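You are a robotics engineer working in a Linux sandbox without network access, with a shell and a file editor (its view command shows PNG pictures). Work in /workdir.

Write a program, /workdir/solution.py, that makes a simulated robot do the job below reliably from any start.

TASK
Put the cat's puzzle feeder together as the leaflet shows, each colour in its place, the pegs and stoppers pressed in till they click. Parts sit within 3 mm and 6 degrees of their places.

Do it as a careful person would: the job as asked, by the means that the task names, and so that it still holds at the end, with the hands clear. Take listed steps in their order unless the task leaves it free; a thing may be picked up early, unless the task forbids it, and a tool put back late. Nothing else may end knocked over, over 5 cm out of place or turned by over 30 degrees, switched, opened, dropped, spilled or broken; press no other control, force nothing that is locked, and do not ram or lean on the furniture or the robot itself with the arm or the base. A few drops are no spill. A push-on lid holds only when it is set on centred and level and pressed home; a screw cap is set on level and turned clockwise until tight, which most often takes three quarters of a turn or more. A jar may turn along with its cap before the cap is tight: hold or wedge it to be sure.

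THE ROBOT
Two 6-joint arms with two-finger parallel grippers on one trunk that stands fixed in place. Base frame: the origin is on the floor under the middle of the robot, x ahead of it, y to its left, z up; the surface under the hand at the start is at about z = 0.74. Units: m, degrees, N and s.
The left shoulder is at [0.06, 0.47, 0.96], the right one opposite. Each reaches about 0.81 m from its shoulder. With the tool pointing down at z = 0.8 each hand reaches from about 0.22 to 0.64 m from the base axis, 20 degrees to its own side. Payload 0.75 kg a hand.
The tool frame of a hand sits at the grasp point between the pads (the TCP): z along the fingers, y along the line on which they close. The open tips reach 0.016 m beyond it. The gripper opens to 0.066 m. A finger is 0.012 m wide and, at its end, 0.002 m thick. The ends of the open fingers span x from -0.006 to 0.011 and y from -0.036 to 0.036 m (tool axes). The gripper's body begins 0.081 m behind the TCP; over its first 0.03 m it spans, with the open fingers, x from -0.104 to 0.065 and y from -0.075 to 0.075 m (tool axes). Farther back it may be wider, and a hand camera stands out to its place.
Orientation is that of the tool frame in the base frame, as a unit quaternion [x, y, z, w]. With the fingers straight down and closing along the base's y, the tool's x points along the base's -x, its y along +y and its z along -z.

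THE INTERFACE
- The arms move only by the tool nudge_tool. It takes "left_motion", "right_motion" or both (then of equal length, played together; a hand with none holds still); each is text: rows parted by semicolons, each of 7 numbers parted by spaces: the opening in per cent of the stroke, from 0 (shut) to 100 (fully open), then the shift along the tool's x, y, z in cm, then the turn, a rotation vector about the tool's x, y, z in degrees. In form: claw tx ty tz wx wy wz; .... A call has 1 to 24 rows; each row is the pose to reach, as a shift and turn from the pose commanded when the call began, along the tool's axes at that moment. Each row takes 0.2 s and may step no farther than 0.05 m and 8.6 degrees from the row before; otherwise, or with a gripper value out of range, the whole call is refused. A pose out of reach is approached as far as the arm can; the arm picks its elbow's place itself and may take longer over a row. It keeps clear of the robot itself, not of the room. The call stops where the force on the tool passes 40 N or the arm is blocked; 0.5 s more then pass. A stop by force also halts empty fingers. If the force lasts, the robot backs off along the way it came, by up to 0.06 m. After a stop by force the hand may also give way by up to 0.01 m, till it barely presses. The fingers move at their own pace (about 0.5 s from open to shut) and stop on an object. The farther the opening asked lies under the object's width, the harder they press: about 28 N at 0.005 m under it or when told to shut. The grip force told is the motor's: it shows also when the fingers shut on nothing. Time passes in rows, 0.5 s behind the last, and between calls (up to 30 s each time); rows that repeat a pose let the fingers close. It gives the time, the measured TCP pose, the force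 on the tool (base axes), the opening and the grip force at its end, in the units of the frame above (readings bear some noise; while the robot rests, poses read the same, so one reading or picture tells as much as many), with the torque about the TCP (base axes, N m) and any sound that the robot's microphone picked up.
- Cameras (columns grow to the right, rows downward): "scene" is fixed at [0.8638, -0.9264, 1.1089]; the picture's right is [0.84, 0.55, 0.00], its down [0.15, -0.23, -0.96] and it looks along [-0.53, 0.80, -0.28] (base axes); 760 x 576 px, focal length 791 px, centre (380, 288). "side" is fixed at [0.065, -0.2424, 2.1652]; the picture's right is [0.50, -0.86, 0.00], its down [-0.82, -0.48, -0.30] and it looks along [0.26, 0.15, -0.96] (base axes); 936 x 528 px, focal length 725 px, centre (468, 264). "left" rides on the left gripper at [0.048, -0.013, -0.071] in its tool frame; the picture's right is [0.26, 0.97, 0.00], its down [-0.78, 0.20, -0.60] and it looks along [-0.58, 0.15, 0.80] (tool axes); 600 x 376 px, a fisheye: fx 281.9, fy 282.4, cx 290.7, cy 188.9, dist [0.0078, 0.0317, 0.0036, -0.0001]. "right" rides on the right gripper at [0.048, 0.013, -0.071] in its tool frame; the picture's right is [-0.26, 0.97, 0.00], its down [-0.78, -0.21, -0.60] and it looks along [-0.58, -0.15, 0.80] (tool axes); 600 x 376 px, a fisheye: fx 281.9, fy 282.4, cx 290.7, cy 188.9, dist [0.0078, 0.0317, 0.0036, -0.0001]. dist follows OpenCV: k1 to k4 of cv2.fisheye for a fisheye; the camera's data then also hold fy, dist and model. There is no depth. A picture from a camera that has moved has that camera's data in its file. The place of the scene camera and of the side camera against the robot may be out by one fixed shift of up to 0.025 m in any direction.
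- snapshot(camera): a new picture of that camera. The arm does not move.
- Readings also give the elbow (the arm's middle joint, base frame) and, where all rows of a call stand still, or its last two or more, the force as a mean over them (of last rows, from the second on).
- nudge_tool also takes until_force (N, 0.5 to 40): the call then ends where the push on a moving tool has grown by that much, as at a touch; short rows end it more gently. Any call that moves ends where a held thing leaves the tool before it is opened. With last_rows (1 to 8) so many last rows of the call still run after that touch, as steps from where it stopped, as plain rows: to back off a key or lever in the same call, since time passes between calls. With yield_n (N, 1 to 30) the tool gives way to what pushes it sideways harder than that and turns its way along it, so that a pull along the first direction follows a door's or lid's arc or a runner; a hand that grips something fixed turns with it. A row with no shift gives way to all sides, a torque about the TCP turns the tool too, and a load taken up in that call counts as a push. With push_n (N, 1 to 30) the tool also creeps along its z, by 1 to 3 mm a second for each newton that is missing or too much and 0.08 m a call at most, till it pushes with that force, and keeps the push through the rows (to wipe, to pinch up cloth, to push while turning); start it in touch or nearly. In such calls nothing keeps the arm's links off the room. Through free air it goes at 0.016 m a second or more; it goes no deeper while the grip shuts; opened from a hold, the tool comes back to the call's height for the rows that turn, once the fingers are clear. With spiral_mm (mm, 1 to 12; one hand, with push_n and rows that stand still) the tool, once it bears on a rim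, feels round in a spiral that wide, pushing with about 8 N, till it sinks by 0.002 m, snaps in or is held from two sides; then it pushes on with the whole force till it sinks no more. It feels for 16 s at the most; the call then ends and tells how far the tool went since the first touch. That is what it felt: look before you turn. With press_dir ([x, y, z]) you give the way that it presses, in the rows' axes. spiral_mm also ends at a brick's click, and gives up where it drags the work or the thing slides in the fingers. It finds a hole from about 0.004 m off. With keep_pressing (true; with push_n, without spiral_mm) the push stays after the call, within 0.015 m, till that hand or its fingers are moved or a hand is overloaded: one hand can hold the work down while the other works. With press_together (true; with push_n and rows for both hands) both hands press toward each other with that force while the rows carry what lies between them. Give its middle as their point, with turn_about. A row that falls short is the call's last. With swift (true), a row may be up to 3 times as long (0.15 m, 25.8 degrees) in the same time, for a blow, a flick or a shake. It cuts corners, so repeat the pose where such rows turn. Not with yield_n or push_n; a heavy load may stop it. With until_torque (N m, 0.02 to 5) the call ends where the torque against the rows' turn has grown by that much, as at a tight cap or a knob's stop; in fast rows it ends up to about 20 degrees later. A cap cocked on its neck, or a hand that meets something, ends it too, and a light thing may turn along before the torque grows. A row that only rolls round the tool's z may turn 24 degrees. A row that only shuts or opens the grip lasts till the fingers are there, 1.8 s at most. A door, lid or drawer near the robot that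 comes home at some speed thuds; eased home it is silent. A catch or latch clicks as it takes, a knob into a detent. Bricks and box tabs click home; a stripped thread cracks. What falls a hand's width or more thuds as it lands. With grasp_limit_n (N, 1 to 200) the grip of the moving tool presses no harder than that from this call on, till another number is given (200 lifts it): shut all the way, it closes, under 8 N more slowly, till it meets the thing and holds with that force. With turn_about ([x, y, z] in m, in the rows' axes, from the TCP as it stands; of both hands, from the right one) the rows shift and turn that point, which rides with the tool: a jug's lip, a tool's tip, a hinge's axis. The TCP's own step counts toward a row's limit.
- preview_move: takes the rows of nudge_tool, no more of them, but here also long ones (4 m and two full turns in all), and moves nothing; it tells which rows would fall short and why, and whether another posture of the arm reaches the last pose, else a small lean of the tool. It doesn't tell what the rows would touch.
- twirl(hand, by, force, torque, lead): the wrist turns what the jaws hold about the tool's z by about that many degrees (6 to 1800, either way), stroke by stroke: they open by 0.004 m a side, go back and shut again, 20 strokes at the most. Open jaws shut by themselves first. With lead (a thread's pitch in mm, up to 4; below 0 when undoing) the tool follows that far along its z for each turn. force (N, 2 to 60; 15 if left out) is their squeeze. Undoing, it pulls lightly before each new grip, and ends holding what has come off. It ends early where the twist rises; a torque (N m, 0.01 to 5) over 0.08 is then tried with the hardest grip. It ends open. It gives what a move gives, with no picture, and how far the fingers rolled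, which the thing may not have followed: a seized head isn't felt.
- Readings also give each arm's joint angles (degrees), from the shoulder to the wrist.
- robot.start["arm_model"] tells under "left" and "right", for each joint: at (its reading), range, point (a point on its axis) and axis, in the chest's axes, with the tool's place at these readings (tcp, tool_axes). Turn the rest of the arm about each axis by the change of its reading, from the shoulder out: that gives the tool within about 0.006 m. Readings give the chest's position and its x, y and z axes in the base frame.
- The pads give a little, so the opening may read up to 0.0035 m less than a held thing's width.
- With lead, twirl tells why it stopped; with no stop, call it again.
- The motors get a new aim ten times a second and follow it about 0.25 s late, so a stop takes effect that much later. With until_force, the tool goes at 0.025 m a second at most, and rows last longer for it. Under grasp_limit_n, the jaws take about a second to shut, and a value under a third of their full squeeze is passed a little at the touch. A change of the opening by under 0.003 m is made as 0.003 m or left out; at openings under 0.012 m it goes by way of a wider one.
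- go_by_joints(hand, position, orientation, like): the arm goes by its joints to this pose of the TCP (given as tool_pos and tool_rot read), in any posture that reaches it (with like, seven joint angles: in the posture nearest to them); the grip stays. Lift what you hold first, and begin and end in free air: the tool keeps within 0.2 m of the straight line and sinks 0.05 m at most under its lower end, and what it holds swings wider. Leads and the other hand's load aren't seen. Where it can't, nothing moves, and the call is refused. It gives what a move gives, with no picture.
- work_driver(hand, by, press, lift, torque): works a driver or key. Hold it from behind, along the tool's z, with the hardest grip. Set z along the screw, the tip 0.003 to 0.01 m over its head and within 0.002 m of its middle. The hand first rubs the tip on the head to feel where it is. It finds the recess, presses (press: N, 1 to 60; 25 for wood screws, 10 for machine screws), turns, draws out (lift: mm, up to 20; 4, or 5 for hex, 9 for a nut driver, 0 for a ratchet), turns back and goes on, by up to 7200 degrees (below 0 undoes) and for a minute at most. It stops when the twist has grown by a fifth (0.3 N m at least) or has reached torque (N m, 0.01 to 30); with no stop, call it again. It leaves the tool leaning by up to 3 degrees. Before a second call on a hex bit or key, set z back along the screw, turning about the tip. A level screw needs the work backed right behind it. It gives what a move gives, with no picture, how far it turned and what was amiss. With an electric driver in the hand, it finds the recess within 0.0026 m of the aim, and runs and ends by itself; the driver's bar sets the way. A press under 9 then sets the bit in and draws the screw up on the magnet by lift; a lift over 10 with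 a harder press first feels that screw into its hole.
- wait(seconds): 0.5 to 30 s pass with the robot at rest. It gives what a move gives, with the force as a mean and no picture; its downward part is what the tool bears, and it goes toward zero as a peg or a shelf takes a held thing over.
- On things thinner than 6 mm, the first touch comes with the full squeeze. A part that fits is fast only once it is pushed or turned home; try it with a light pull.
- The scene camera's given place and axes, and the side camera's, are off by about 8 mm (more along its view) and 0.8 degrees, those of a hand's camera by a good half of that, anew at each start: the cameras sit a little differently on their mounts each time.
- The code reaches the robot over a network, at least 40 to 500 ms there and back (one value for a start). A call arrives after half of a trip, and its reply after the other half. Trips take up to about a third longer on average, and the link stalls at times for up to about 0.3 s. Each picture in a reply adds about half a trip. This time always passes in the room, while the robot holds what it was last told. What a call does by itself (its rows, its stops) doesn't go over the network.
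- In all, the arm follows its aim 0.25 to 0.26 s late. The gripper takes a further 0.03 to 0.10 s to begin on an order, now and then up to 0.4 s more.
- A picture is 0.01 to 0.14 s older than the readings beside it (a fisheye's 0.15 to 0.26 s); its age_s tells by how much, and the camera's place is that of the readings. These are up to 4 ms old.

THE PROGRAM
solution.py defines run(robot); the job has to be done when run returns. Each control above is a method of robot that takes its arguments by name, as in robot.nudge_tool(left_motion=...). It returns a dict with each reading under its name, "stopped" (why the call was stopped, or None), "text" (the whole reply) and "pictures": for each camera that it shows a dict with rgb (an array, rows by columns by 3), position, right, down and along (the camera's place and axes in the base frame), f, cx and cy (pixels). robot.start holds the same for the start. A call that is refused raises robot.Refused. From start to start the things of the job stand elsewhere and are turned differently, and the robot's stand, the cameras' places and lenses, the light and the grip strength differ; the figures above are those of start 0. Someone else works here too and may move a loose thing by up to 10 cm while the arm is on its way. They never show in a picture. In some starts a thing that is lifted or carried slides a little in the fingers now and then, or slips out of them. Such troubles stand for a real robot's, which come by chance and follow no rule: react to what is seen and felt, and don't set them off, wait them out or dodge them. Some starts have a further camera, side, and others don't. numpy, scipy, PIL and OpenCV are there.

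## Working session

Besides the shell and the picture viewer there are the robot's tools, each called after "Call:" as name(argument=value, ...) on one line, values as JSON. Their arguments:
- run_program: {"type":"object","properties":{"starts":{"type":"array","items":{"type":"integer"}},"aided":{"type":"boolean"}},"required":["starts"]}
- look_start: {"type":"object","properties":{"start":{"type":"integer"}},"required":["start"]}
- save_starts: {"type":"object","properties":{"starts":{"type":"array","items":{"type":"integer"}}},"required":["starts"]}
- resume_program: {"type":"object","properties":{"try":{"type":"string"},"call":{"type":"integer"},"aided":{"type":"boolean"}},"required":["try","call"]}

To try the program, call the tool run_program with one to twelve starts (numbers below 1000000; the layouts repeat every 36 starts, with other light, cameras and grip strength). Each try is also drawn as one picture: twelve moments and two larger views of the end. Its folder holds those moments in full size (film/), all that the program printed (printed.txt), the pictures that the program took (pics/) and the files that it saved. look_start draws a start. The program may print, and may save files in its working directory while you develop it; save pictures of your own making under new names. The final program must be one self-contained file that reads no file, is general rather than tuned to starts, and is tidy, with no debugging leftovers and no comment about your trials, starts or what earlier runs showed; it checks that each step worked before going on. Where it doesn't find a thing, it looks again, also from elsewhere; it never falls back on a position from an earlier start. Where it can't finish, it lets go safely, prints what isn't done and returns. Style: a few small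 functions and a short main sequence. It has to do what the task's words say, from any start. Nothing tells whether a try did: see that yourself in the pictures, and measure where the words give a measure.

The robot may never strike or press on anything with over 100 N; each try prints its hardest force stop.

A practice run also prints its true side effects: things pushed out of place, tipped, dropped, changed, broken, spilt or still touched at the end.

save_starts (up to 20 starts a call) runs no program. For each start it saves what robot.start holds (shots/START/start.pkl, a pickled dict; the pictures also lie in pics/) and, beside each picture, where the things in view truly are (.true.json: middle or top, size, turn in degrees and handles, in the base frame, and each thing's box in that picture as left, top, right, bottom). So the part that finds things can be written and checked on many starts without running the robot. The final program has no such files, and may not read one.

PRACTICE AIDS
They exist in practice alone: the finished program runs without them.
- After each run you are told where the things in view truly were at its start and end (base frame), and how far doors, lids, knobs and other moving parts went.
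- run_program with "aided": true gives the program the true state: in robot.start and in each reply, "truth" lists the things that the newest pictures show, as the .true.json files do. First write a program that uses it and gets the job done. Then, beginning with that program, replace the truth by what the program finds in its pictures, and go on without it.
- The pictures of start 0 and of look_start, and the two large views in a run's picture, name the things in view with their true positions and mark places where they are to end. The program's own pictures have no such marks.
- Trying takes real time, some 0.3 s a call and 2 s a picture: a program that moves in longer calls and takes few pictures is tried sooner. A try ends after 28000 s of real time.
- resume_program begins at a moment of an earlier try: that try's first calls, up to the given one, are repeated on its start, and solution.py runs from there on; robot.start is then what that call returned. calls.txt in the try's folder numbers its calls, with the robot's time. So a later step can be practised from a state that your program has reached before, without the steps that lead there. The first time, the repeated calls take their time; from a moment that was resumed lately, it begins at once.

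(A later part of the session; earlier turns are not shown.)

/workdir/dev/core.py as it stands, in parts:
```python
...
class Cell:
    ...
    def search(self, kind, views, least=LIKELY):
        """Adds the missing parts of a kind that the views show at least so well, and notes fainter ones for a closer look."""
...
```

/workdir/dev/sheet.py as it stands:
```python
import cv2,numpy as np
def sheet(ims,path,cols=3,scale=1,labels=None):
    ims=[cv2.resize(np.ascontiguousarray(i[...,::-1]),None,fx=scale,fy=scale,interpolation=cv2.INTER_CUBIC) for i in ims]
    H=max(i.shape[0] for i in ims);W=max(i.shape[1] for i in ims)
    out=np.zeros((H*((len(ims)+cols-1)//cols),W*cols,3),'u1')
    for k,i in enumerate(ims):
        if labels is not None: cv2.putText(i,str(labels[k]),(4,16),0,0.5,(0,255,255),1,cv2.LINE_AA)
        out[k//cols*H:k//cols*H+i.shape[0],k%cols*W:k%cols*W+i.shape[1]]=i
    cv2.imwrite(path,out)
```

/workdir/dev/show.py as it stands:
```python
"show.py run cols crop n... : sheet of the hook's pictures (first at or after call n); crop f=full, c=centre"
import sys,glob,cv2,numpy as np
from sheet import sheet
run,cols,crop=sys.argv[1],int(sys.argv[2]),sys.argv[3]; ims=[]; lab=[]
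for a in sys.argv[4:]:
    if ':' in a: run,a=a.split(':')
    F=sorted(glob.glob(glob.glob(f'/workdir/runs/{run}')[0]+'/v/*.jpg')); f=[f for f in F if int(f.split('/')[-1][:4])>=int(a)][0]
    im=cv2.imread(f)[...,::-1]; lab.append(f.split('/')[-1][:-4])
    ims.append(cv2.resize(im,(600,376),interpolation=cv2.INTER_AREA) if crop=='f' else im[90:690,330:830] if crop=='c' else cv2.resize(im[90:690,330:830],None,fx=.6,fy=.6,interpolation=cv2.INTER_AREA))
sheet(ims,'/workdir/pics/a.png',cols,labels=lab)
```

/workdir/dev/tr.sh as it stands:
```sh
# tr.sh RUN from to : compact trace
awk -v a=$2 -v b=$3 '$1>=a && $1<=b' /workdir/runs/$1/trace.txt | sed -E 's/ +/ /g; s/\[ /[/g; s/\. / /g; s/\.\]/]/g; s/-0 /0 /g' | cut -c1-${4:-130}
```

View /workdir/pics/a.png

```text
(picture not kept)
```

```bash
cd /workdir/dev; cat ../src/p3_vision.py; for r in 447 460 433 434; do (python replay.py 024_start$r src024 > /tmp/rp_$r.txt 2>&1 &) ; done; sleep 1
```

```text
# ---------------------------------------------------------------- pictures

Paint = namedtuple("Paint", "hue dull vivid dark bright shade soft wide", defaults=(1, 0, 300, 9, 0.02, 0.03))


class View:
    """One picture of a hand camera, with the arm's readings and the camera's pose."""

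    def __init__(self, picture, arm, fingers=True):
        self.picture, self.rgb, self.arm, self.maps = picture, picture["rgb"], arm, {}
        self.focal, self.centre = np.array([picture["f"], picture["fy"]]), np.array([picture["cx"], picture["cy"]])
        self.lens = np.r_[picture["dist"][::-1], 1]
        self.q, self.pose = arm.q, arm.tool() @ arm.mount
        self.tones = (cv2.GaussianBlur(np.sqrt(self.rgb + np.float32(8)), (0, 0), 0.7) * 320).astype(np.int16)
        self.clear = cv2.circle(np.zeros(self.rgb.shape[:2], np.uint8), self.centre.astype(int), 307, 1, -1)
        for side, corners in product((1, -1) if fingers else (), FINGER_FACETS):
            self.blot(self.clear, carry(inv(arm.mount), (corners + arm.width / 2 * Y) * [1, side, 1]))
        self.clear = cv2.erode(self.clear, np.ones((7, 7)), borderValue=0)

    def project(self, points):
        """Pixels of points given in the camera's frame."""
        off = np.sqrt(points[..., 0] ** 2 + points[..., 1] ** 2) + 1e-9
        angle = np.minimum(np.arctan2(off, points[..., 2]), 2)
        return points[..., :2] * (angle * np.polyval(self.lens, angle * angle) / off)[..., None] * self.focal + self.centre

    def blot(self, mask, rim):
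        cv2.fillPoly(mask, [self.project(rim).round().astype(np.int32)], 0)

    def sees(self, points, blockers=None):
        """Which points (camera's frame) are in the picture and behind neither the fingers nor the blockers."""
        free = self.sample(self.clear, self.project(points)[None])[0] > 0 if len(points) else np.zeros(0, bool)
        if blockers is not None and len(blockers):
            free[free] = ~hidden(np.zeros(3), points[free], blockers, 0.0007)
        return free

    def outline(self, shape, T, gap, blockers=None):
        """The part of the shape's outline that shows when the shape stands at T in the camera's frame."""
        outline = shape.outline(inv(T)[:3, 3], gap)
        seen = self.sees(carry(T, outline[0]), blockers)
        return [a[seen] for a in outline]

    @staticmethod
    def sample(image, pixels):
        pixels = pixels.astype(np.float32)
        return cv2.remap(image, pixels[..., 0], pixels[..., 1], cv2.INTER_LINEAR).astype(np.float32)

    def likeness(self, paint):
        """How much each pixel looks like a paint, 0 to 255: by hue, saturation, brightness and brightness against what is round it."""
        if paint not in self.maps:
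            hue, dull, vivid, dark, bright, shade, soft, wide = paint
            r, g, b = cv2.split(cv2.GaussianBlur(self.rgb * self.arm.gains.astype(np.float32), (0, 0), 0.8))
            light = r + g + b
            tint = (r - g + 0.577j * (r + g - 2 * b)) / (light + 30) * np.complex64(np.exp(-1j * hue * DEG))
            stray = abs(tint.imag) / (wide + 0.13 * abs(tint.real))
            margins = (np.minimum(tint.real - dull, vivid - tint.real) / (soft + 0.15 * dull), (1 - stray) * 3,
                       np.minimum(light - 3 * dark, 3 * bright - light) / 30, (shade - light / (cv2.blur(light, (61, 61)) + 1)) / 0.06)
            self.maps[paint] = (255 * np.prod([0.5 + 0.5 * np.tanh(m) for m in margins], 0)).astype(np.uint8)
        return self.maps[paint]

    def edge_map(self, blur):
        """Blurred edge strength as a vector at twice the edge's angle, so that crossing edges count against."""
        if blur not in self.maps:
            du, dv = (cv2.Sobel(self.tones, cv2.CV_32F, *order) / 64 for order in ((1, 0), (0, 1)))
            uu, uv, vv = (cv2.transform(a, np.ones((1, 3))) for a in (du * du, du * dv, dv * dv))
            strength = np.dstack([vv - uu, -2 * uv]) / (np.sqrt(uu + vv)[..., None] + 15) ** 2
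            self.maps[blur] = (cv2.GaussianBlur(strength * self.clear[..., None], (0, 0), blur) * (1 + blur) * 500).astype(np.int16)
        return self.maps[blur]

    def match(self, outline, poses, blur):
        """How well the outline lies on edges at each pose (camera's frame), summed over its points."""
        points, along, plain = outline
        if not len(points):
            return np.zeros(len(poses))
        if len(poses) > 2000:
            return np.concatenate([self.match(outline, some, blur) for some in np.array_split(poses, len(poses) // 1000)])
        pixels = self.project(carry(poses, points))
        u, v = np.moveaxis(self.project(carry(poses, points + 1e-4 * along)) - pixels, -1, 0)
        edge = self.sample(self.edge_map(blur), pixels)
        return ((edge[..., 0] * (u * u - v * v) + edge[..., 1] * 2 * u * v) / (u * u + v * v + 1e-12)) @ plain / 1000

    def across(self, T, points, along):
        """The directions in the picture that cross an outline's edges."""
        return unit(self.project(carry(T, points + 1e-4 * along)) - self.project(carry(T, points)))[:, ::-1] * [1, -1]

    def nearest_edges(self, pixels, across, reach):
        """The offset to the best edge across each pixel, and a weight for it."""
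        steps = np.arange(-reach - 1, reach + 1.01, 0.5)
        line = pixels[:, None] + steps[:, None] * across[:, None]
        tones = sum(self.sample(self.tones, line + k * across[:, None, ::-1] * [1, -1]) for k in (-1.2, 0, 1.2)) / 48
        slope = norm(tones[:, 2:] - tones[:, :-2])
        before, here, after = slope[:, :-2], slope[:, 1:-1], slope[:, 2:]
        weight = ((here >= after) & (here > before)) * (here / (here + 12)) ** 2
        best = np.arange(len(pixels)), np.argmax(weight * np.exp(-(steps[2:-2] / reach) ** 2), 1)
        fine = 0.25 * (after - before)[best] / np.maximum((2 * here - before - after)[best], 1e-6)
        return steps[2:-2][best[1]] + np.clip(fine, -0.5, 0.5), weight[best]


@dataclass
class Fit:
    x: np.ndarray
    spread: np.ndarray
    hits: np.ndarray
    counts: np.ndarray

    @property
    def share(self):
        return self.hits.sum() / (self.counts.sum() + 5)


def climb(frames, targets, spread, blurs, tries=400):
    """A random search for the offsets, on less and less blurred edges."""
    best, root = np.zeros((1, len(spread))), np.linalg.cholesky(spread)
    for k, blur in enumerate(blurs):
        x = best[RNG.integers(len(best), size=tries)] + 0.65 ** k * RNG.normal(size=(tries, len(root))) @ root.T
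        x[:len(best)] = best
        poses = frames(x)
        score = sum(view.match(view.outline(shape, poses[0, i], 0.03, blockers), poses[:, i], blur)
                    for i, (view, shape, blockers) in enumerate(targets))
        best = x[np.argsort(-score)[:6]]
    return best[0]


def fit(frames, targets, spread, blurs=(), reaches=(5, 3, 2, 2), gap=0.012, trust=1.0):
    """Finds the offsets x that lay outlines on picture edges, given their prior covariance and the trust in an edge point.

    targets lists (view, shape, blockers); frames maps rows of x to each target's pose in its camera's frame.
    """
    x, prior = climb(frames, targets, spread, blurs), np.linalg.inv(spread) / trust
    for reach in reaches:
        poses = frames(x + 1e-6 * np.eye(len(x) + 1, len(x), -1))
        rows = [np.zeros((0, len(x) + 4))]
        for i, (view, shape, blockers) in enumerate(targets):
            points, along, plain = view.outline(shape, poses[0, i], gap, blockers)
            if len(points):
                pixels, across = view.project(carry(poses[:, i], points)), view.across(poses[0, i], points, along)
                slopes = ((pixels[1:] - pixels[0]) * across).sum(-1).T / 1e-6
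                rows.append(np.c_[(slopes, *view.nearest_edges(pixels[0], across, reach), plain, np.full(len(points), i))])
        rows, step = np.vstack(rows), 0 * x
        slopes, (offset, weight, plain, which) = rows[:, :-4], rows[:, -4:].T
        for _ in range(4):
            weighted = slopes.T * 2 * weight * plain / (1 + ((offset - slopes @ step) * 4 / reach) ** 2)
            information = weighted @ slopes + prior
            step = np.linalg.solve(information, weighted @ offset - prior @ x)
        x = x + step
    hit = (abs(offset - slopes @ step) < 1) & (weight > 0.12)
    return Fit(x, np.linalg.inv(information), *(np.bincount(which.astype(int), w, len(targets)) for w in (hit * plain, plain)))


def fit_pose(shape, T, views, sigma, about=None, blockers=lambda view: None, **options):
    """Refines the pose of a shape in several views; sigma is the prior spread of a twist in the frame about."""
    about, cameras = T if about is None else about, np.array([inv(view.pose) for view in views])
    found = fit(lambda x: cameras @ (about @ twist(x) @ inv(about) @ T)[:, None],
                [(view, shape, blockers(view)) for view in views], np.diag(np.square(sigma)), **options)
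    return about @ twist(found.x) @ inv(about) @ T, found


def backing(shape, T, other, view, blockers):
    """How well the view backs those edges of the shape at T that it wouldn't have at the other pose."""
    T, other = inv(view.pose) @ T, inv(view.pose) @ other
    points, along, _ = view.outline(shape, T, 0.004, blockers)
    pixels, rivals = view.project(carry(T, points)), view.project(carry(other, shape.outline(inv(other)[:3, 3], 0.004)[0]))
    own = KDTree(rivals).query(pixels)[0] > 4
    return ((view.nearest_edges(pixels, view.across(T, points, along), 3)[1] > 0.08) - 0.4) @ own if own.any() else 0


def end_for_end(shape, T, known, weight, views, blockers):
    """Whether the shape lies the other way round than at T. Its known pose weighs as much as so many edge points."""
    twin = T @ shape.flip
    vote = sum(backing(shape, T, twin, view, blockers(view)) - backing(shape, twin, T, view, blockers(view)) for view in views)
    return vote + weight * T[:3, 2] @ known[:3, 2] < 0


def painted(paint, points, views, masks):
    """How well the points (rows, columns, 3) show the paint, as a mean over the views that see them."""
    total, weight = 0, 4
    for view, mask in zip(views, masks):
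        local = carry(inv(view.pose).astype(np.float32), points.astype(np.float32))
        pixels = view.project(local)
        seen = view.sample(mask, pixels) / (norm(local) ** 2 + 0.02)
        total, weight = total + seen * view.sample(view.likeness(paint), pixels) / 255, weight + seen
    return total / weight


def spill(paint, shape, T, views, masks):
    """How much paint shows just round the shape's silhouette, as a share of that silhouette."""
    square, shares = grid(*[np.linspace(-1.5, 1.5, 21)] * 2) * shape.radius, []
    for view, mask in zip(views, masks):
        eye, points = view.pose[:3, 3], carry(T, shape.middle[None]) + square @ view.pose[:3, :2].T
        covered = hidden(eye, 2 * points - eye, shape.bounds(T), 0.0008)
        shares.append(painted(paint, points[None], [view], [mask])[0] @ ~covered / (covered.sum() + 1))
    return np.mean(shares)


def sweep(shape, poses, views, sigma, blurs, keep=6):
    """Tries a shape that shows from above at many poses, and refines the best few that differ."""
    score, found = 0, []
    for camera, view in ((inv(view.pose), view) for view in views):
        score += view.match(shape.outline(inv(camera @ poses[len(poses) // 2])[:3, 3], 0.06), camera @ poses, blurs[0])
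    poses = poses[np.argsort(-score)[:2000]]
    while len(found) < keep and len(poses):
        found.append(fit_pose(shape, poses[0], views, sigma, blurs=blurs, reaches=(6, 4, 3, 2)))
        poses = poses[norm(carry(poses, shape.corners) - carry(poses[0], shape.corners)).max(1) > 0.03]
    return max(found, key=lambda one: one[1].hits.sum() * one[1].share)


def find_mount(pictures, arm):
    """Where the camera sits on the hand, from the open fingers in its pictures, and how well they match."""
    views = [View(picture, arm, False) for picture in pictures]
    for view in views:
        view.pose = np.eye(4)
    guesses = shift(grid(*[0.002 * np.arange(-n, n + 1) for n in (9, 9, 15)])) @ inv(MOUNTS[arm.side])
    score = sum(view.match(OpenFingers.outline(), guesses, 4) for view in views)
    T, found = max((fit_pose(OpenFingers, T, views, np.array([4, 4, 5, 4, 4, 4]) * 1e-3, blurs=(4, 2.5, 2.5, 1.5, 1), reaches=(6, 4, 3, 2))
                    for T in guesses[np.argsort(-score)[:4]]), key=lambda one: one[1].share)
    return inv(T), found.share
```

```bash
cd /workdir/dev; cat > st1.py <<'E'
import glob,re,sys,collections
R=collections.defaultdict(list)
for f in sorted(glob.glob('/workdir/runs/0[12][0-9]_*/trace.txt')):
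    n=int(f.split('/')[-2][:3])
    if n<18: continue
    L=open(f).read().split('\n'); kind=None; cur=None
    for l in L:
        m=re.search(r'plan (\S+)',l)
        if m and 'plan' in l[:12]: kind=m.group(1)
        if kind!='stopper': continue
        m=re.search(r'grip (\d+)/(\d+) w([\d.]+)',l)
        if m: w=float(m.group(3)); g=(int(m.group(1)),int(m.group(2)))
        if 'place GOAL' in l: cur=dict(run=f.split('/')[-2],n=int(l.split()[0]),w=round(w),lean=re.search(r'lean (\S+)',l).group(1),snap=False,g=[])
        if cur:
            if 'grip ' in l: cur['g'].append('%d/%d'%g)
            if 'snap' in l: cur['snap']=True
            if 'let_go' in l or 'TROUBLE' in l or 'place spot' in l:
                cur['calls']=int(l.split()[0])-cur['n']; R['w13' if cur['w']<16 else 'w21' if cur['w']<24 else 'w26'].append(cur); cur=None
for k,v in R.items():
    print(k,len(v),sum(c['snap'] for c in v),'mean calls',sum(c['calls'] for c in v)/len(v))
    for c in v:
        if k!='w21' or not c['snap'] or c['calls']>45: print('  ',c['run'],c['n'],'w',c['w'],'lean',c['lean'],'snap' if c['snap'] else 'NO',c['calls'],c['g'][:4])
E
python st1.py
```

```text
w21 116 94 mean calls 22.198275862068964
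   019_start294 213 w 21 lean -59 NO 41 ['55/62', '52/61']
   020_start309 261 w 21 lean -40 snap 53 ['10/49', '23/53', '14/53']
   020_start309 346 w 21 lean -45 NO 42 ['38/53', '43/53']
   022_start360 261 w 21 lean 43 NO 42 ['30/68', '36/68']
   024_start433 163 w 21 lean -58 NO 41 ['50/57', '40/57']
   024_start434 293 w 21 lean -21 NO 25 ['39/44', '40/44']
   024_start434 345 w 21 lean -33 NO 15 ['36/42', '12/43']
   024_start434 428 w 21 lean -55 NO 20 ['29/60', '31/60']
   024_start447 378 w 21 lean -40 NO 41 ['30/51', '34/51']
   024_start447 447 w 21 lean -26 NO 41 ['24/31', '24/31']
   024_start447 524 w 21 lean -0 NO 42 ['25/61', '29/62']
   024_start447 579 w 21 lean -10 NO 41 ['37/60', '39/60']
   024_start447 647 w 21 lean -10 NO 39 ['39/68', '35/61']
   024_start447 714 w 21 lean 20 NO 39 ['23/70', '35/70']
   024_start447 782 w 21 lean 15 NO 27 ['48/77', '46/77', '36/77', '35/76']
   024_start447 857 w 21 lean -26 NO 16 ['32/35', '31/35']
   024_start447 896 w 21 lean 45 NO 16 ['53/78', '55/78']
   024_start447 935 w 21 lean -11 NO 16 ['25/52', '27/52']
   024_start447 996 w 21 lean -60 NO 14 ['54/57', '54/57']
   024_start454 196 w 21 lean -33 NO 22 ['16/44', '40/43']
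   024_start454 247 w 21 lean -6 NO 21 ['29/53', '15/32']
   024_start460 766 w 21 lean -23 NO 16 ['36/40', '30/40']
   024_start460 949 w 21 lean -30 NO 29 ['8/30', '44/46']
w13 40 30 mean calls 34.3
   018_start253 212 w 13 lean -40 snap 40 ['20/34', '25/33', '30/32', '29/32']
   018_start267 196 w 13 lean -38 snap 41 ['28/37', '30/36', '28/36', '29/36']
   018_start276 599 w 13 lean -50 snap 20 ['15/35', '18/35']
   018_start276 645 w 13 lean -10 snap 19 ['29/41', '20/39']
   019_start292 232 w 13 lean -60 snap 20 ['10/42', '8/42']
   019_start294 282 w 13 lean -10 snap 19 ['24/42', '23/43']
   019_start300 154 w 13 lean -20 snap 20 ['31/38', '31/38']
   020_start306 172 w 13 lean -40 NO 68 ['12/33', '14/33', '14/33', '24/28']
   020_start306 262 w 13 lean -40 NO 68 ['1/34', '2/34', '4/34']
   020_start306 353 w 13 lean -44 snap 22 ['25/38', '20/38']
   020_start307 150 w 13 lean 30 NO 67 ['67/74', '47/74', '55/74', '57/74']
   020_start307 276 w 13 lean -60 snap 20 ['34/41', '33/41']
   020_start319 244 w 13 lean -44 snap 18 ['17/61', '36/57']
   020_start319 399 w 13 lean -40 snap 20 ['18/39', '23/39']
   020_start338 239 w 13 lean -45 snap 41 ['22/39', '36/40', '32/39', '33/40']
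   021_start325 235 w 13 lean -30 snap 19 ['22/27', '22/27']
   021_start339 277 w 13 lean -40 snap 20 ['21/35', '24/35']
   021_start344 280 w 13 lean -45 snap 20 ['12/39', '18/37']
   021_start344 323 w 13 lean -30 snap 18 ['19/36', '17/36']
   021_start357 254 w 13 lean -40 snap 41 ['15/34', '24/32', '23/32', '24/32']
   021_start358 254 w 13 lean -41 snap 22 ['15/37', '11/37']
   022_start363 236 w 13 lean -50 snap 20 ['30/40', '23/38']
   022_start374 196 w 13 lean -55 snap 20 ['20/37', '20/38']
   022_start375 187 w 13 lean -41 snap 22 ['16/36', '24/34']
   022_start376 215 w 13 lean -39 snap 29 ['22/37', '24/37', '25/37']
   023_start397 212 w 13 lean -40 NO 67 ['14/39', '15/39', '14/39', '17/39']
   023_start397 301 w 13 lean -40 snap 19 ['22/38', '30/37']
   023_start410 216 w 13 lean -55 NO 68 ['20/40', '17/40', '16/40', '17/40']
   023_start410 306 w 13 lean -46 snap 19 ['14/38', '14/38']
   023_start412 219 w 13 lean -38 snap 22 ['31/38', '33/38']
   023_start416 189 w 13 lean -31 snap 18 ['18/40', '26/40']
   024_start433 317 w 13 lean -19 NO 106 ['25/34', '18/34', '27/32', '19/32']
   024_start433 445 w 13 lean -26 NO 94 ['25/30', '23/30', '23/30', '23/30']
   024_start433 561 w 13 lean -45 NO 67 ['13/40', '26/32', '26/32', '25/32']
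   024_start433 651 w 13 lean 50 snap 19 ['31/69', '32/69']
   024_start447 211 w 13 lean -25 NO 68 ['14/28', '32/35', '29/33', '29/33']
   024_start447 311 w 13 lean -21 NO 16 ['1/27', '1/26']
   024_start451 202 w 13 lean 50 snap 17 ['34/68', '37/68']
   024_start452 244 w 13 lean -45 snap 18 ['29/40', '26/40']
   024_start452 291 w 13 lean -30 snap 20 ['25/30', '26/30']
```

```bash
cd /workdir/dev; sh tr.sh 024_start434 275 500 170; echo; sh tr.sh 024_start454 180 300 170
```

```text
 277 closed w27.0 miss [0.1 0.7 0.5 0.1 0 -0.1]
 279 grip 50/91 w27.0 [0 0 -0.1 0 -0.1 0.1] slid -0.03 reg 127/141
 282 grip 57/91 w27.0 [-0.1 0 -0.1 0 0 0 ] slid -0.01 reg 101/121
 284 passed 36/47 [0.1 0.4 -0.3 0 0 0 ]
 286 (refused)
 288 closed w20.7 miss [-0.2 0.1 0.2 0.2 -0.2 0 ]
 288 let_go w27.0
 293 grip 22/46 w20.7 [-6.2 0 10.3 0 -1 0 ] slid 0.36 reg 238/240
 293 place GOAL [-15.3 59.4 93 ] cost 0.2 rest 0.0 lean -21 q [35 38 71 21 61 118]
 295 grip 39/44 w20.7 [0.1 0 0.1 0 -0.4 0 ] slid 0.03 reg 297/317
 297 at [0.1 -0.3 8.6] [0.1 0 0.2] F [1 1 2]
 298 grip 40/44 w20.7 [0 0 0 0 0 0] slid 0.02 reg 302/319
 300 at [-0.2 -0.1 3.1] [0.1 0.1 0 ] F [0 2 4]
 302 at [0.2 -0.6 -6.3] [0.1 0.1 0.1] F [-2 -1 3]
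 304 at [0.4 -1.3 -10.8] [-0.2 -0.1 0.1] F [0 0 6]
 306 at [-2.3 -0.1 -10.8] [0.3 0.5 0 ] F [4 4 14]
 308 at [-2.2 -1 -11.1] [0.2 0.3 0.2] F [-6 -3 17]
 310 at [-2 -0.8 -11.2] [0.2 0.3 0 ] F [1 1 22]
 312 at [-1.4 -0.7 -11.2] [0.1 0.2 0 ] F [0 1 27]
 314 at [0.4 0.1 -10.5] [0 -0.4 -0.1] F [-7 -4 -3]
 316 at [3.1 -1.6 -23.6] [-0.5 -1.1 0.2] F [2 2 6]
 318 at [3.2 -1.5 -23.5] [-0.5 -1.1 0.2] F [-2 -1 -2]
 318 let_go w20.7
 321 recheck 0.69 [0.5 1.3]
 321 push_home
 336 plan stopper [-15.8 59.6 92 ] up [0 0 1] right w21 o37 lean -10 c0.0 doubt 0.0 (False,)
 338 recheck 0.72 [1.6 5.8]
 343 closed w20.9 miss [-0.8 0.4 0 -0.1 -0.1 -0.1]
 345 grip 27/55 w20.9 [-6.7 0 7.2 0 -23.1 0 ] slid 0.41 reg 333/357
 345 place GOAL [-15.2 59.1 93 ] cost 0.3 rest 0.0 lean -33 q [31 35 81 38 52 102]
 347 grip 36/42 w20.9 [0.2 0 0 0 0 -0.1] slid 0.01 reg 270/277
 349 at [0.1 -0.5 8.5] [-0.1 -0.1 0.1] F [1 1 3]
 350 grip 12/43 w20.9 [-4.2 0 6.7 0 0.3 0 ] slid 0.47 reg 288/290
 352 at [1.1 0 2.1] [0 -0.4 0 ] F [0 -1 -5]
 354 at [0.1 -0.3 -6.5] [-0.2 -0.2 0.2] F [1 1 4]
 356 at [2.9 -1.4 -15.9] [-0.4 -0.8 0.3] F [0 0 4]
 358 at [1.8 -1.6 -19.2] [-0.5 -0.5 0 ] F [0 1 9]
 360 at [1.9 -1.4 -19.1] [-0.4 -0.5 0 ] F [0 -1 -1]
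 360 let_go w20.9
 363 recheck 0.31 [0.9 6.7]
 366 slant left 40 deg heading 36
 369 slant right 39 deg heading 176
 369 recheck 0.15 [6.2 2.2]
 369 push_home
 385 plan stopper [-15.1 60 91.9] up [-0.1 0 1 ] right w21 o37 lean -3 c0.0 doubt 0.0 (False,)
 387 recheck 0.26 [2.7 3.4]
 390 slant left 39 deg heading 35
 393 slant right 39 deg heading 176
 393 recheck 0.15 [7.2 6.4]
 393 TROUBLE the stopper isn't where it was
 393 recover
 397 survey 4 fe83 fe79 fe77 re85 ye87 bl68 ta93 ta91 ta83 sh86 sh81 sh77 we81 we79 we68 st74 missing [] hints 0
 397 plan stopper [187.9 171.1 -5.8] up [1 0 0] right w21 o37 lean 2 c0.0 doubt 0.4 (False,)
 399 recheck 0.73 [1.2 2.6]
 404 closed w20.7 miss [0.1 1 0.9 -0.2 0.1 0.1]
 406 grip 53/70 w20.7 [-0.5 0.1 -0.2 0.1 0 0.2] slid 0.01 reg 77/78
 406 place spot [481 20 -5.2] cost 0.5 rest 5.4 lean 0 q [-20 30 110 2 41 71]
 409 grip 34/77 w20.7 [0 0 3.7 0 0.1 -0.1] slid 0.40 reg 20/21
 411 at [0.8 1.7 9.8] [0.2 -0.2 -0.2] F [1 -1 4]
 413 at [0.9 1.2 0.2] [0.2 -0.2 -0.1] F [2 -1 4]
 415 at [0.4 1.2 0.2] [0.2 -0.1 -0.1] F [0 0 0]
 415 let_go w20.7
 418 recheck 0.72 [3.7 9.8]
 418 plan stopper [482.8 20.1 -7.7] up [1 0 0.2] right w21 o37 lean 26 c0.0 doubt 0.4 (False,)
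 421 recheck 0.55 [4.1 9.8]
 426 closed w20.7 miss [0.9 -0.3 -0.4 0.2 0 0.1]
 428 grip 48/55 w20.7 [-0.4 -0.1 -0.3 0 -0.2 0.1] slid -0.76 reg 134/176
 428 place GOAL [-15.1 59.2 93 ] cost 2.0 rest 0.0 lean -55 q [25 37 91 75 51 66]
 431 grip 29/60 w20.7 [1.2 0.1 0.6 0 0.1 -0.1] slid 0.16 reg 226/240
 433 at [0.1 -0.1 8 ] [0 -0.2 0.1] F [-1 1 4]
 434 grip 31/60 w20.7 [-1.8 -0.1 5.2 0 0.5 0.2] slid 0.21 reg 234/245
 436 at [0.2 0.4 1.8] [0.1 0 0.1] F [8 5 -4]
 438 at [0.8 0 -6.8] [0 -0.2 0.1] F [0 0 4]
 440 at [3 -2.1 -17.8] [-0.3 -0.8 0 ] F [-6 -3 4]
 442 at [3.4 0.5 -18.9] [0.3 -0.7 -0.1] F [-6 -3 8]
 444 at [3.6 0.6 -19 ] [0.2 -0.8 -0.1] F [-2 -2 13]
 446 at [3.6 0.7 -19.1] [0.1 -0.7 -0.2] F [-2 -2 18]
 448 at [3.5 1.2 -18.9] [0.1 -0.7 -0.2] F [0 0 1]
 448 let_go w20.7
 451 recheck 0.40 [4.2 2.5]
 454 slant left 39 deg heading 34
 457 slant right 39 deg heading 176
 457 recheck 0.47 [5.4 1.9]
 457 push_home
 473 plan stopper [-9.7 59.8 92.7] up [0 0 1] right w21 o37 lean -9 c0.0 doubt 0.4 (False,)
 475 recheck 0.72 [0.4 2.1]
 480 closed w20.7 miss [0.1 -0.4 0 0.1 0.1 0.1]
 482 grip 42/53 w20.7 [-0.1 0 0 0 -0.1 0 ] slid -0.54 reg 332/347
 482 place GOAL [-15 59 93] cost 0.9 rest 0.0 lean -10 q [38 43 62 10 70 127]
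 484 grip 42/54 w20.7 [0 0 0 0 0 -0] slid -0.02 reg 333/352
 486 at [-0.1 -0.7 8.4] [0 -0.1 0.2] F [1 1 4]
 487 grip 43/53 w20.7 [0 0 0 0 -0.1 0 ] slid -0.01 reg 331/344
 489 at [0.2 -0.2 2.7] [-0.1 0 0.2] F [1 1 3]
 491 at [0 0 -6.1] [-0.1 -0.1 0 ] F [2 2 3]
 493 at [1.6 -1.3 -12 ] [-0.3 -0.3 0.4] F [-6 -5 4]
 495 at [0.3 0.7 -12.2] [0.2 0 0.2] F [-1 -2 13]
 497 at [0.3 0.7 -12.3] [0.2 0 0.2] F [0 -1 15]
 498 TEXT heard: snap
 499 at [-0.2 0.6 -13.3] [0.2 0 0.1] F [2 1 21]

 182 recheck 0.41 [3.2 0.1]
 186 look [0 0] [0 0] base moved [0 0 0]
 186 recheck 0.61 [4.3 0.6]
 186 plan stopper [-486.5 -67.6 -5.2] up [1 0 0] left w21 o37 lean 45 c0.0 doubt 0.0 (False,)
 189 look [63 38] [87 92] base moved [0 0 -0]
 189 recheck 0.81 [0.9 0.1]
 194 closed w20.8 miss [0.5 1.1 -0.4 -0.3 0 0 ]
 196 grip 10/54 w20.8 [1.1 0 2.5 0 12.2 0.1] slid 0.58 reg 144/226
 196 place GOAL [43.5 -55.1 93 ] cost 1.2 rest 0.0 lean -33 q [52 56 43 28 60 123]
 199 grip 16/44 w20.8 [-3.3 0 3 0 1 0 ] slid 0.51 reg 267/267
 201 at [-1.6 1.3 7.6] [0 0.1 0.3] F [-4 6 0]
 202 grip 40/43 w20.8 [-0.1 0 0 0 0.2 0 ] slid -0.00 reg 267/267
 204 at [-0.7 1.8 0.8] [0.2 0.2 0.3] F [-6 10 2]
 206 at [1.3 1.6 -4.6] [0.2 -0.4 0.2] F [6 -8 6]
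 208 at [-3.5 0.3 -16.8] [-0.1 0.9 0 ] F [5 -7 5]
 210 at [-0.8 1 -17.3] [0.2 0.1 0.1] F [2 -1 11]
 212 at [-2 1.4 -17.3] [0 0.4 -0.1] F [2 -1 14]
 214 at [-2.5 1.4 -17.8] [0 0.6 0.1] F [0 1 19]
 216 at [-4.4 1.2 -20.9] [-0.1 0.9 0 ] F [-5 8 23]
 218 at [-4.3 1.2 -20.3] [-0.1 0.9 -0.1] F [3 -5 1]
 218 let_go w20.8
 221 recheck 0.66 [2.1 6.4]
 221 push_home
 238 plan stopper [41.5 -54.4 92.5] up [-0.1 0 1 ] right w21 o37 lean -6 c0.0 doubt 0.0 (False,)
 240 recheck 0.55 [3 1.5]
 245 closed w20.8 miss [-0.3 0 1.2 0.2 -0.1 0 ]
 247 grip 20/60 w20.8 [-2.3 0 1.3 0.1 -6.1 -0.1] slid 0.30 reg 327/337
 247 place GOAL [43.7 -55.1 93 ] cost 0.8 rest 0.0 lean -6 q [49 38 70 -4 76 -29]
 249 grip 29/53 w20.8 [-5.5 0 7.2 0 -18.2 -0.1] slid 0.28 reg 329/341
 251 at [-0.6 -0.6 8.9] [-0.2 0.1 0.3] F [-13 -16 -0]
 252 grip 15/32 w20.8 [-1.7 0 3.4 0 0.4 0 ] slid 0.29 reg 316/318
 254 at [-1 -0.9 2 ] [-0.1 0.1 0.4] F [13 18 -1]
 256 at [0 -0.4 -7.3] [-0.2 0.1 -0.1] F [-3 -3 2]
 258 at [0.7 -0.9 -15.8] [-0.2 -0.3 -0.2] F [2 0 3]
 260 at [0.6 -0.6 -17.6] [-0.4 -0.2 0.1] F [8 10 11]
 262 at [0.2 -0.9 -18.1] [-0.4 -0.1 0.1] F [1 0 14]
 264 at [0 -1 -18.7] [-0.4 -0.1 0.2] F [-2 -3 17]
 266 at [-2.4 -0.6 -21.8] [-0.1 0.2 0.2] F [2 5 20]
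 268 at [-2.9 -1.1 -21.5] [-0.1 0.2 0.2] F [-4 -6 -0]
 268 let_go w20.8
 271 recheck 0.72 [6.3 4.5]
 271 push_home
 280 TEXT heard: snap
 282 DONE stopper 121
 282 ===== stopper [-135 60 93]
 282 plan stopper [-185 45.9 8.9] up [1 0 0.1] left w26 o42 lean 4 c0.8 > right w21 o37 lean -40 c0.0 doubt 0.0 (False,)
 286 recheck 0.57 [2.5 4.4]
 291 closed w27.1 miss [-0.1 0.7 0.7 -0.1 0 0 ]
 293 grip 45/91 w27.1 [-1.3 0 0.9 0 -0.4 0.1] slid 0.19 reg 267/281
 296 grip 48/91 w27.1 [-0.1 0 0 0 -0.1 0.1] slid 0.04 reg 164/178
 298 passed 47/60 [-1 0 0.3 0 0 0.1]
```

```bash
cd /workdir/dev; cat cs.py f2.py; ls /tmp/cases | tr '\n' ' '; python show.py 024_start434 5 c 284 293 295 321 338 345 347 350 428 434
```

```text
"Cases dumped by replay.py, rebuilt with the current core."
from rp import *
RUNS={}
def cases(pattern='*'):
    for f in sorted(glob.glob(f'/tmp/cases/{pattern}.pkl')):
        name=f.split('/')[-1][:-4]; RUNS.clear(); RUNS[name]=Run(name)
        for k in pickle.load(open(f,'rb')): k['run']=name; yield k
def build(k):
    R=RUNS[k['run']]; d=k['state']; c=Cell(Dead(R.L[0][2])); c.rig.__dict__.update(d['rig']); c.leaflet=d['leaflet']; c.oriented=True
    c.parts=[Part(KIT[i],T,None if g is None else KIT[i].goals[g],s) for i,T,g,s in d['parts']]
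    for a,e in zip(c.arms,d['arms']):
        for x in ('mount','gains','opening','order','bias','grip','first_grip'): setattr(a,x,e[x])
        a.held=None if e['held'] is None else c.parts[e['held']]
    views=[]
    for n,T in k['views']: v=R.view(c,n); v.pose=T; views.append(v)
    return c,views
def crop(v,items,T,shape,size=(300,250),z=2):
    u=v.project(carry(inv(v.pose)@T,shape.middle[None]))[0]; return cv2.getRectSubPix(draw(v,items,z,.012),size,tuple(u*z))
from cs import *
ims=[];lab=[]
for k in cases(sys.argv[1]):
    if k['n'] not in eval(sys.argv[2]): continue
    c,views=build(k); shape=KIT[k['kind']].shape
    for v in views:
        T=k['pose'] if k['what']=='recheck' else v.pose@inv(c.arms[k['arm']].mount)@k['grip']
        ims+=[crop(v,[],T,shape,(360,440),2.2),crop(v,[(shape,T)],T,shape,(360,440),2.2)]; lab+=['%s %d'%(k['run'][-3:],k['n']),'']
sheet(ims,'/workdir/pics/a.png',int(sys.argv[3]),labels=lab)
022_start363.pkl 022_start395.pkl 023_start397.pkl 023_start401.pkl 023_start411.pkl 023_start412.pkl 023_start416.pkl 023_start418.pkl 023_start424.pkl 023_start431.pkl 
```

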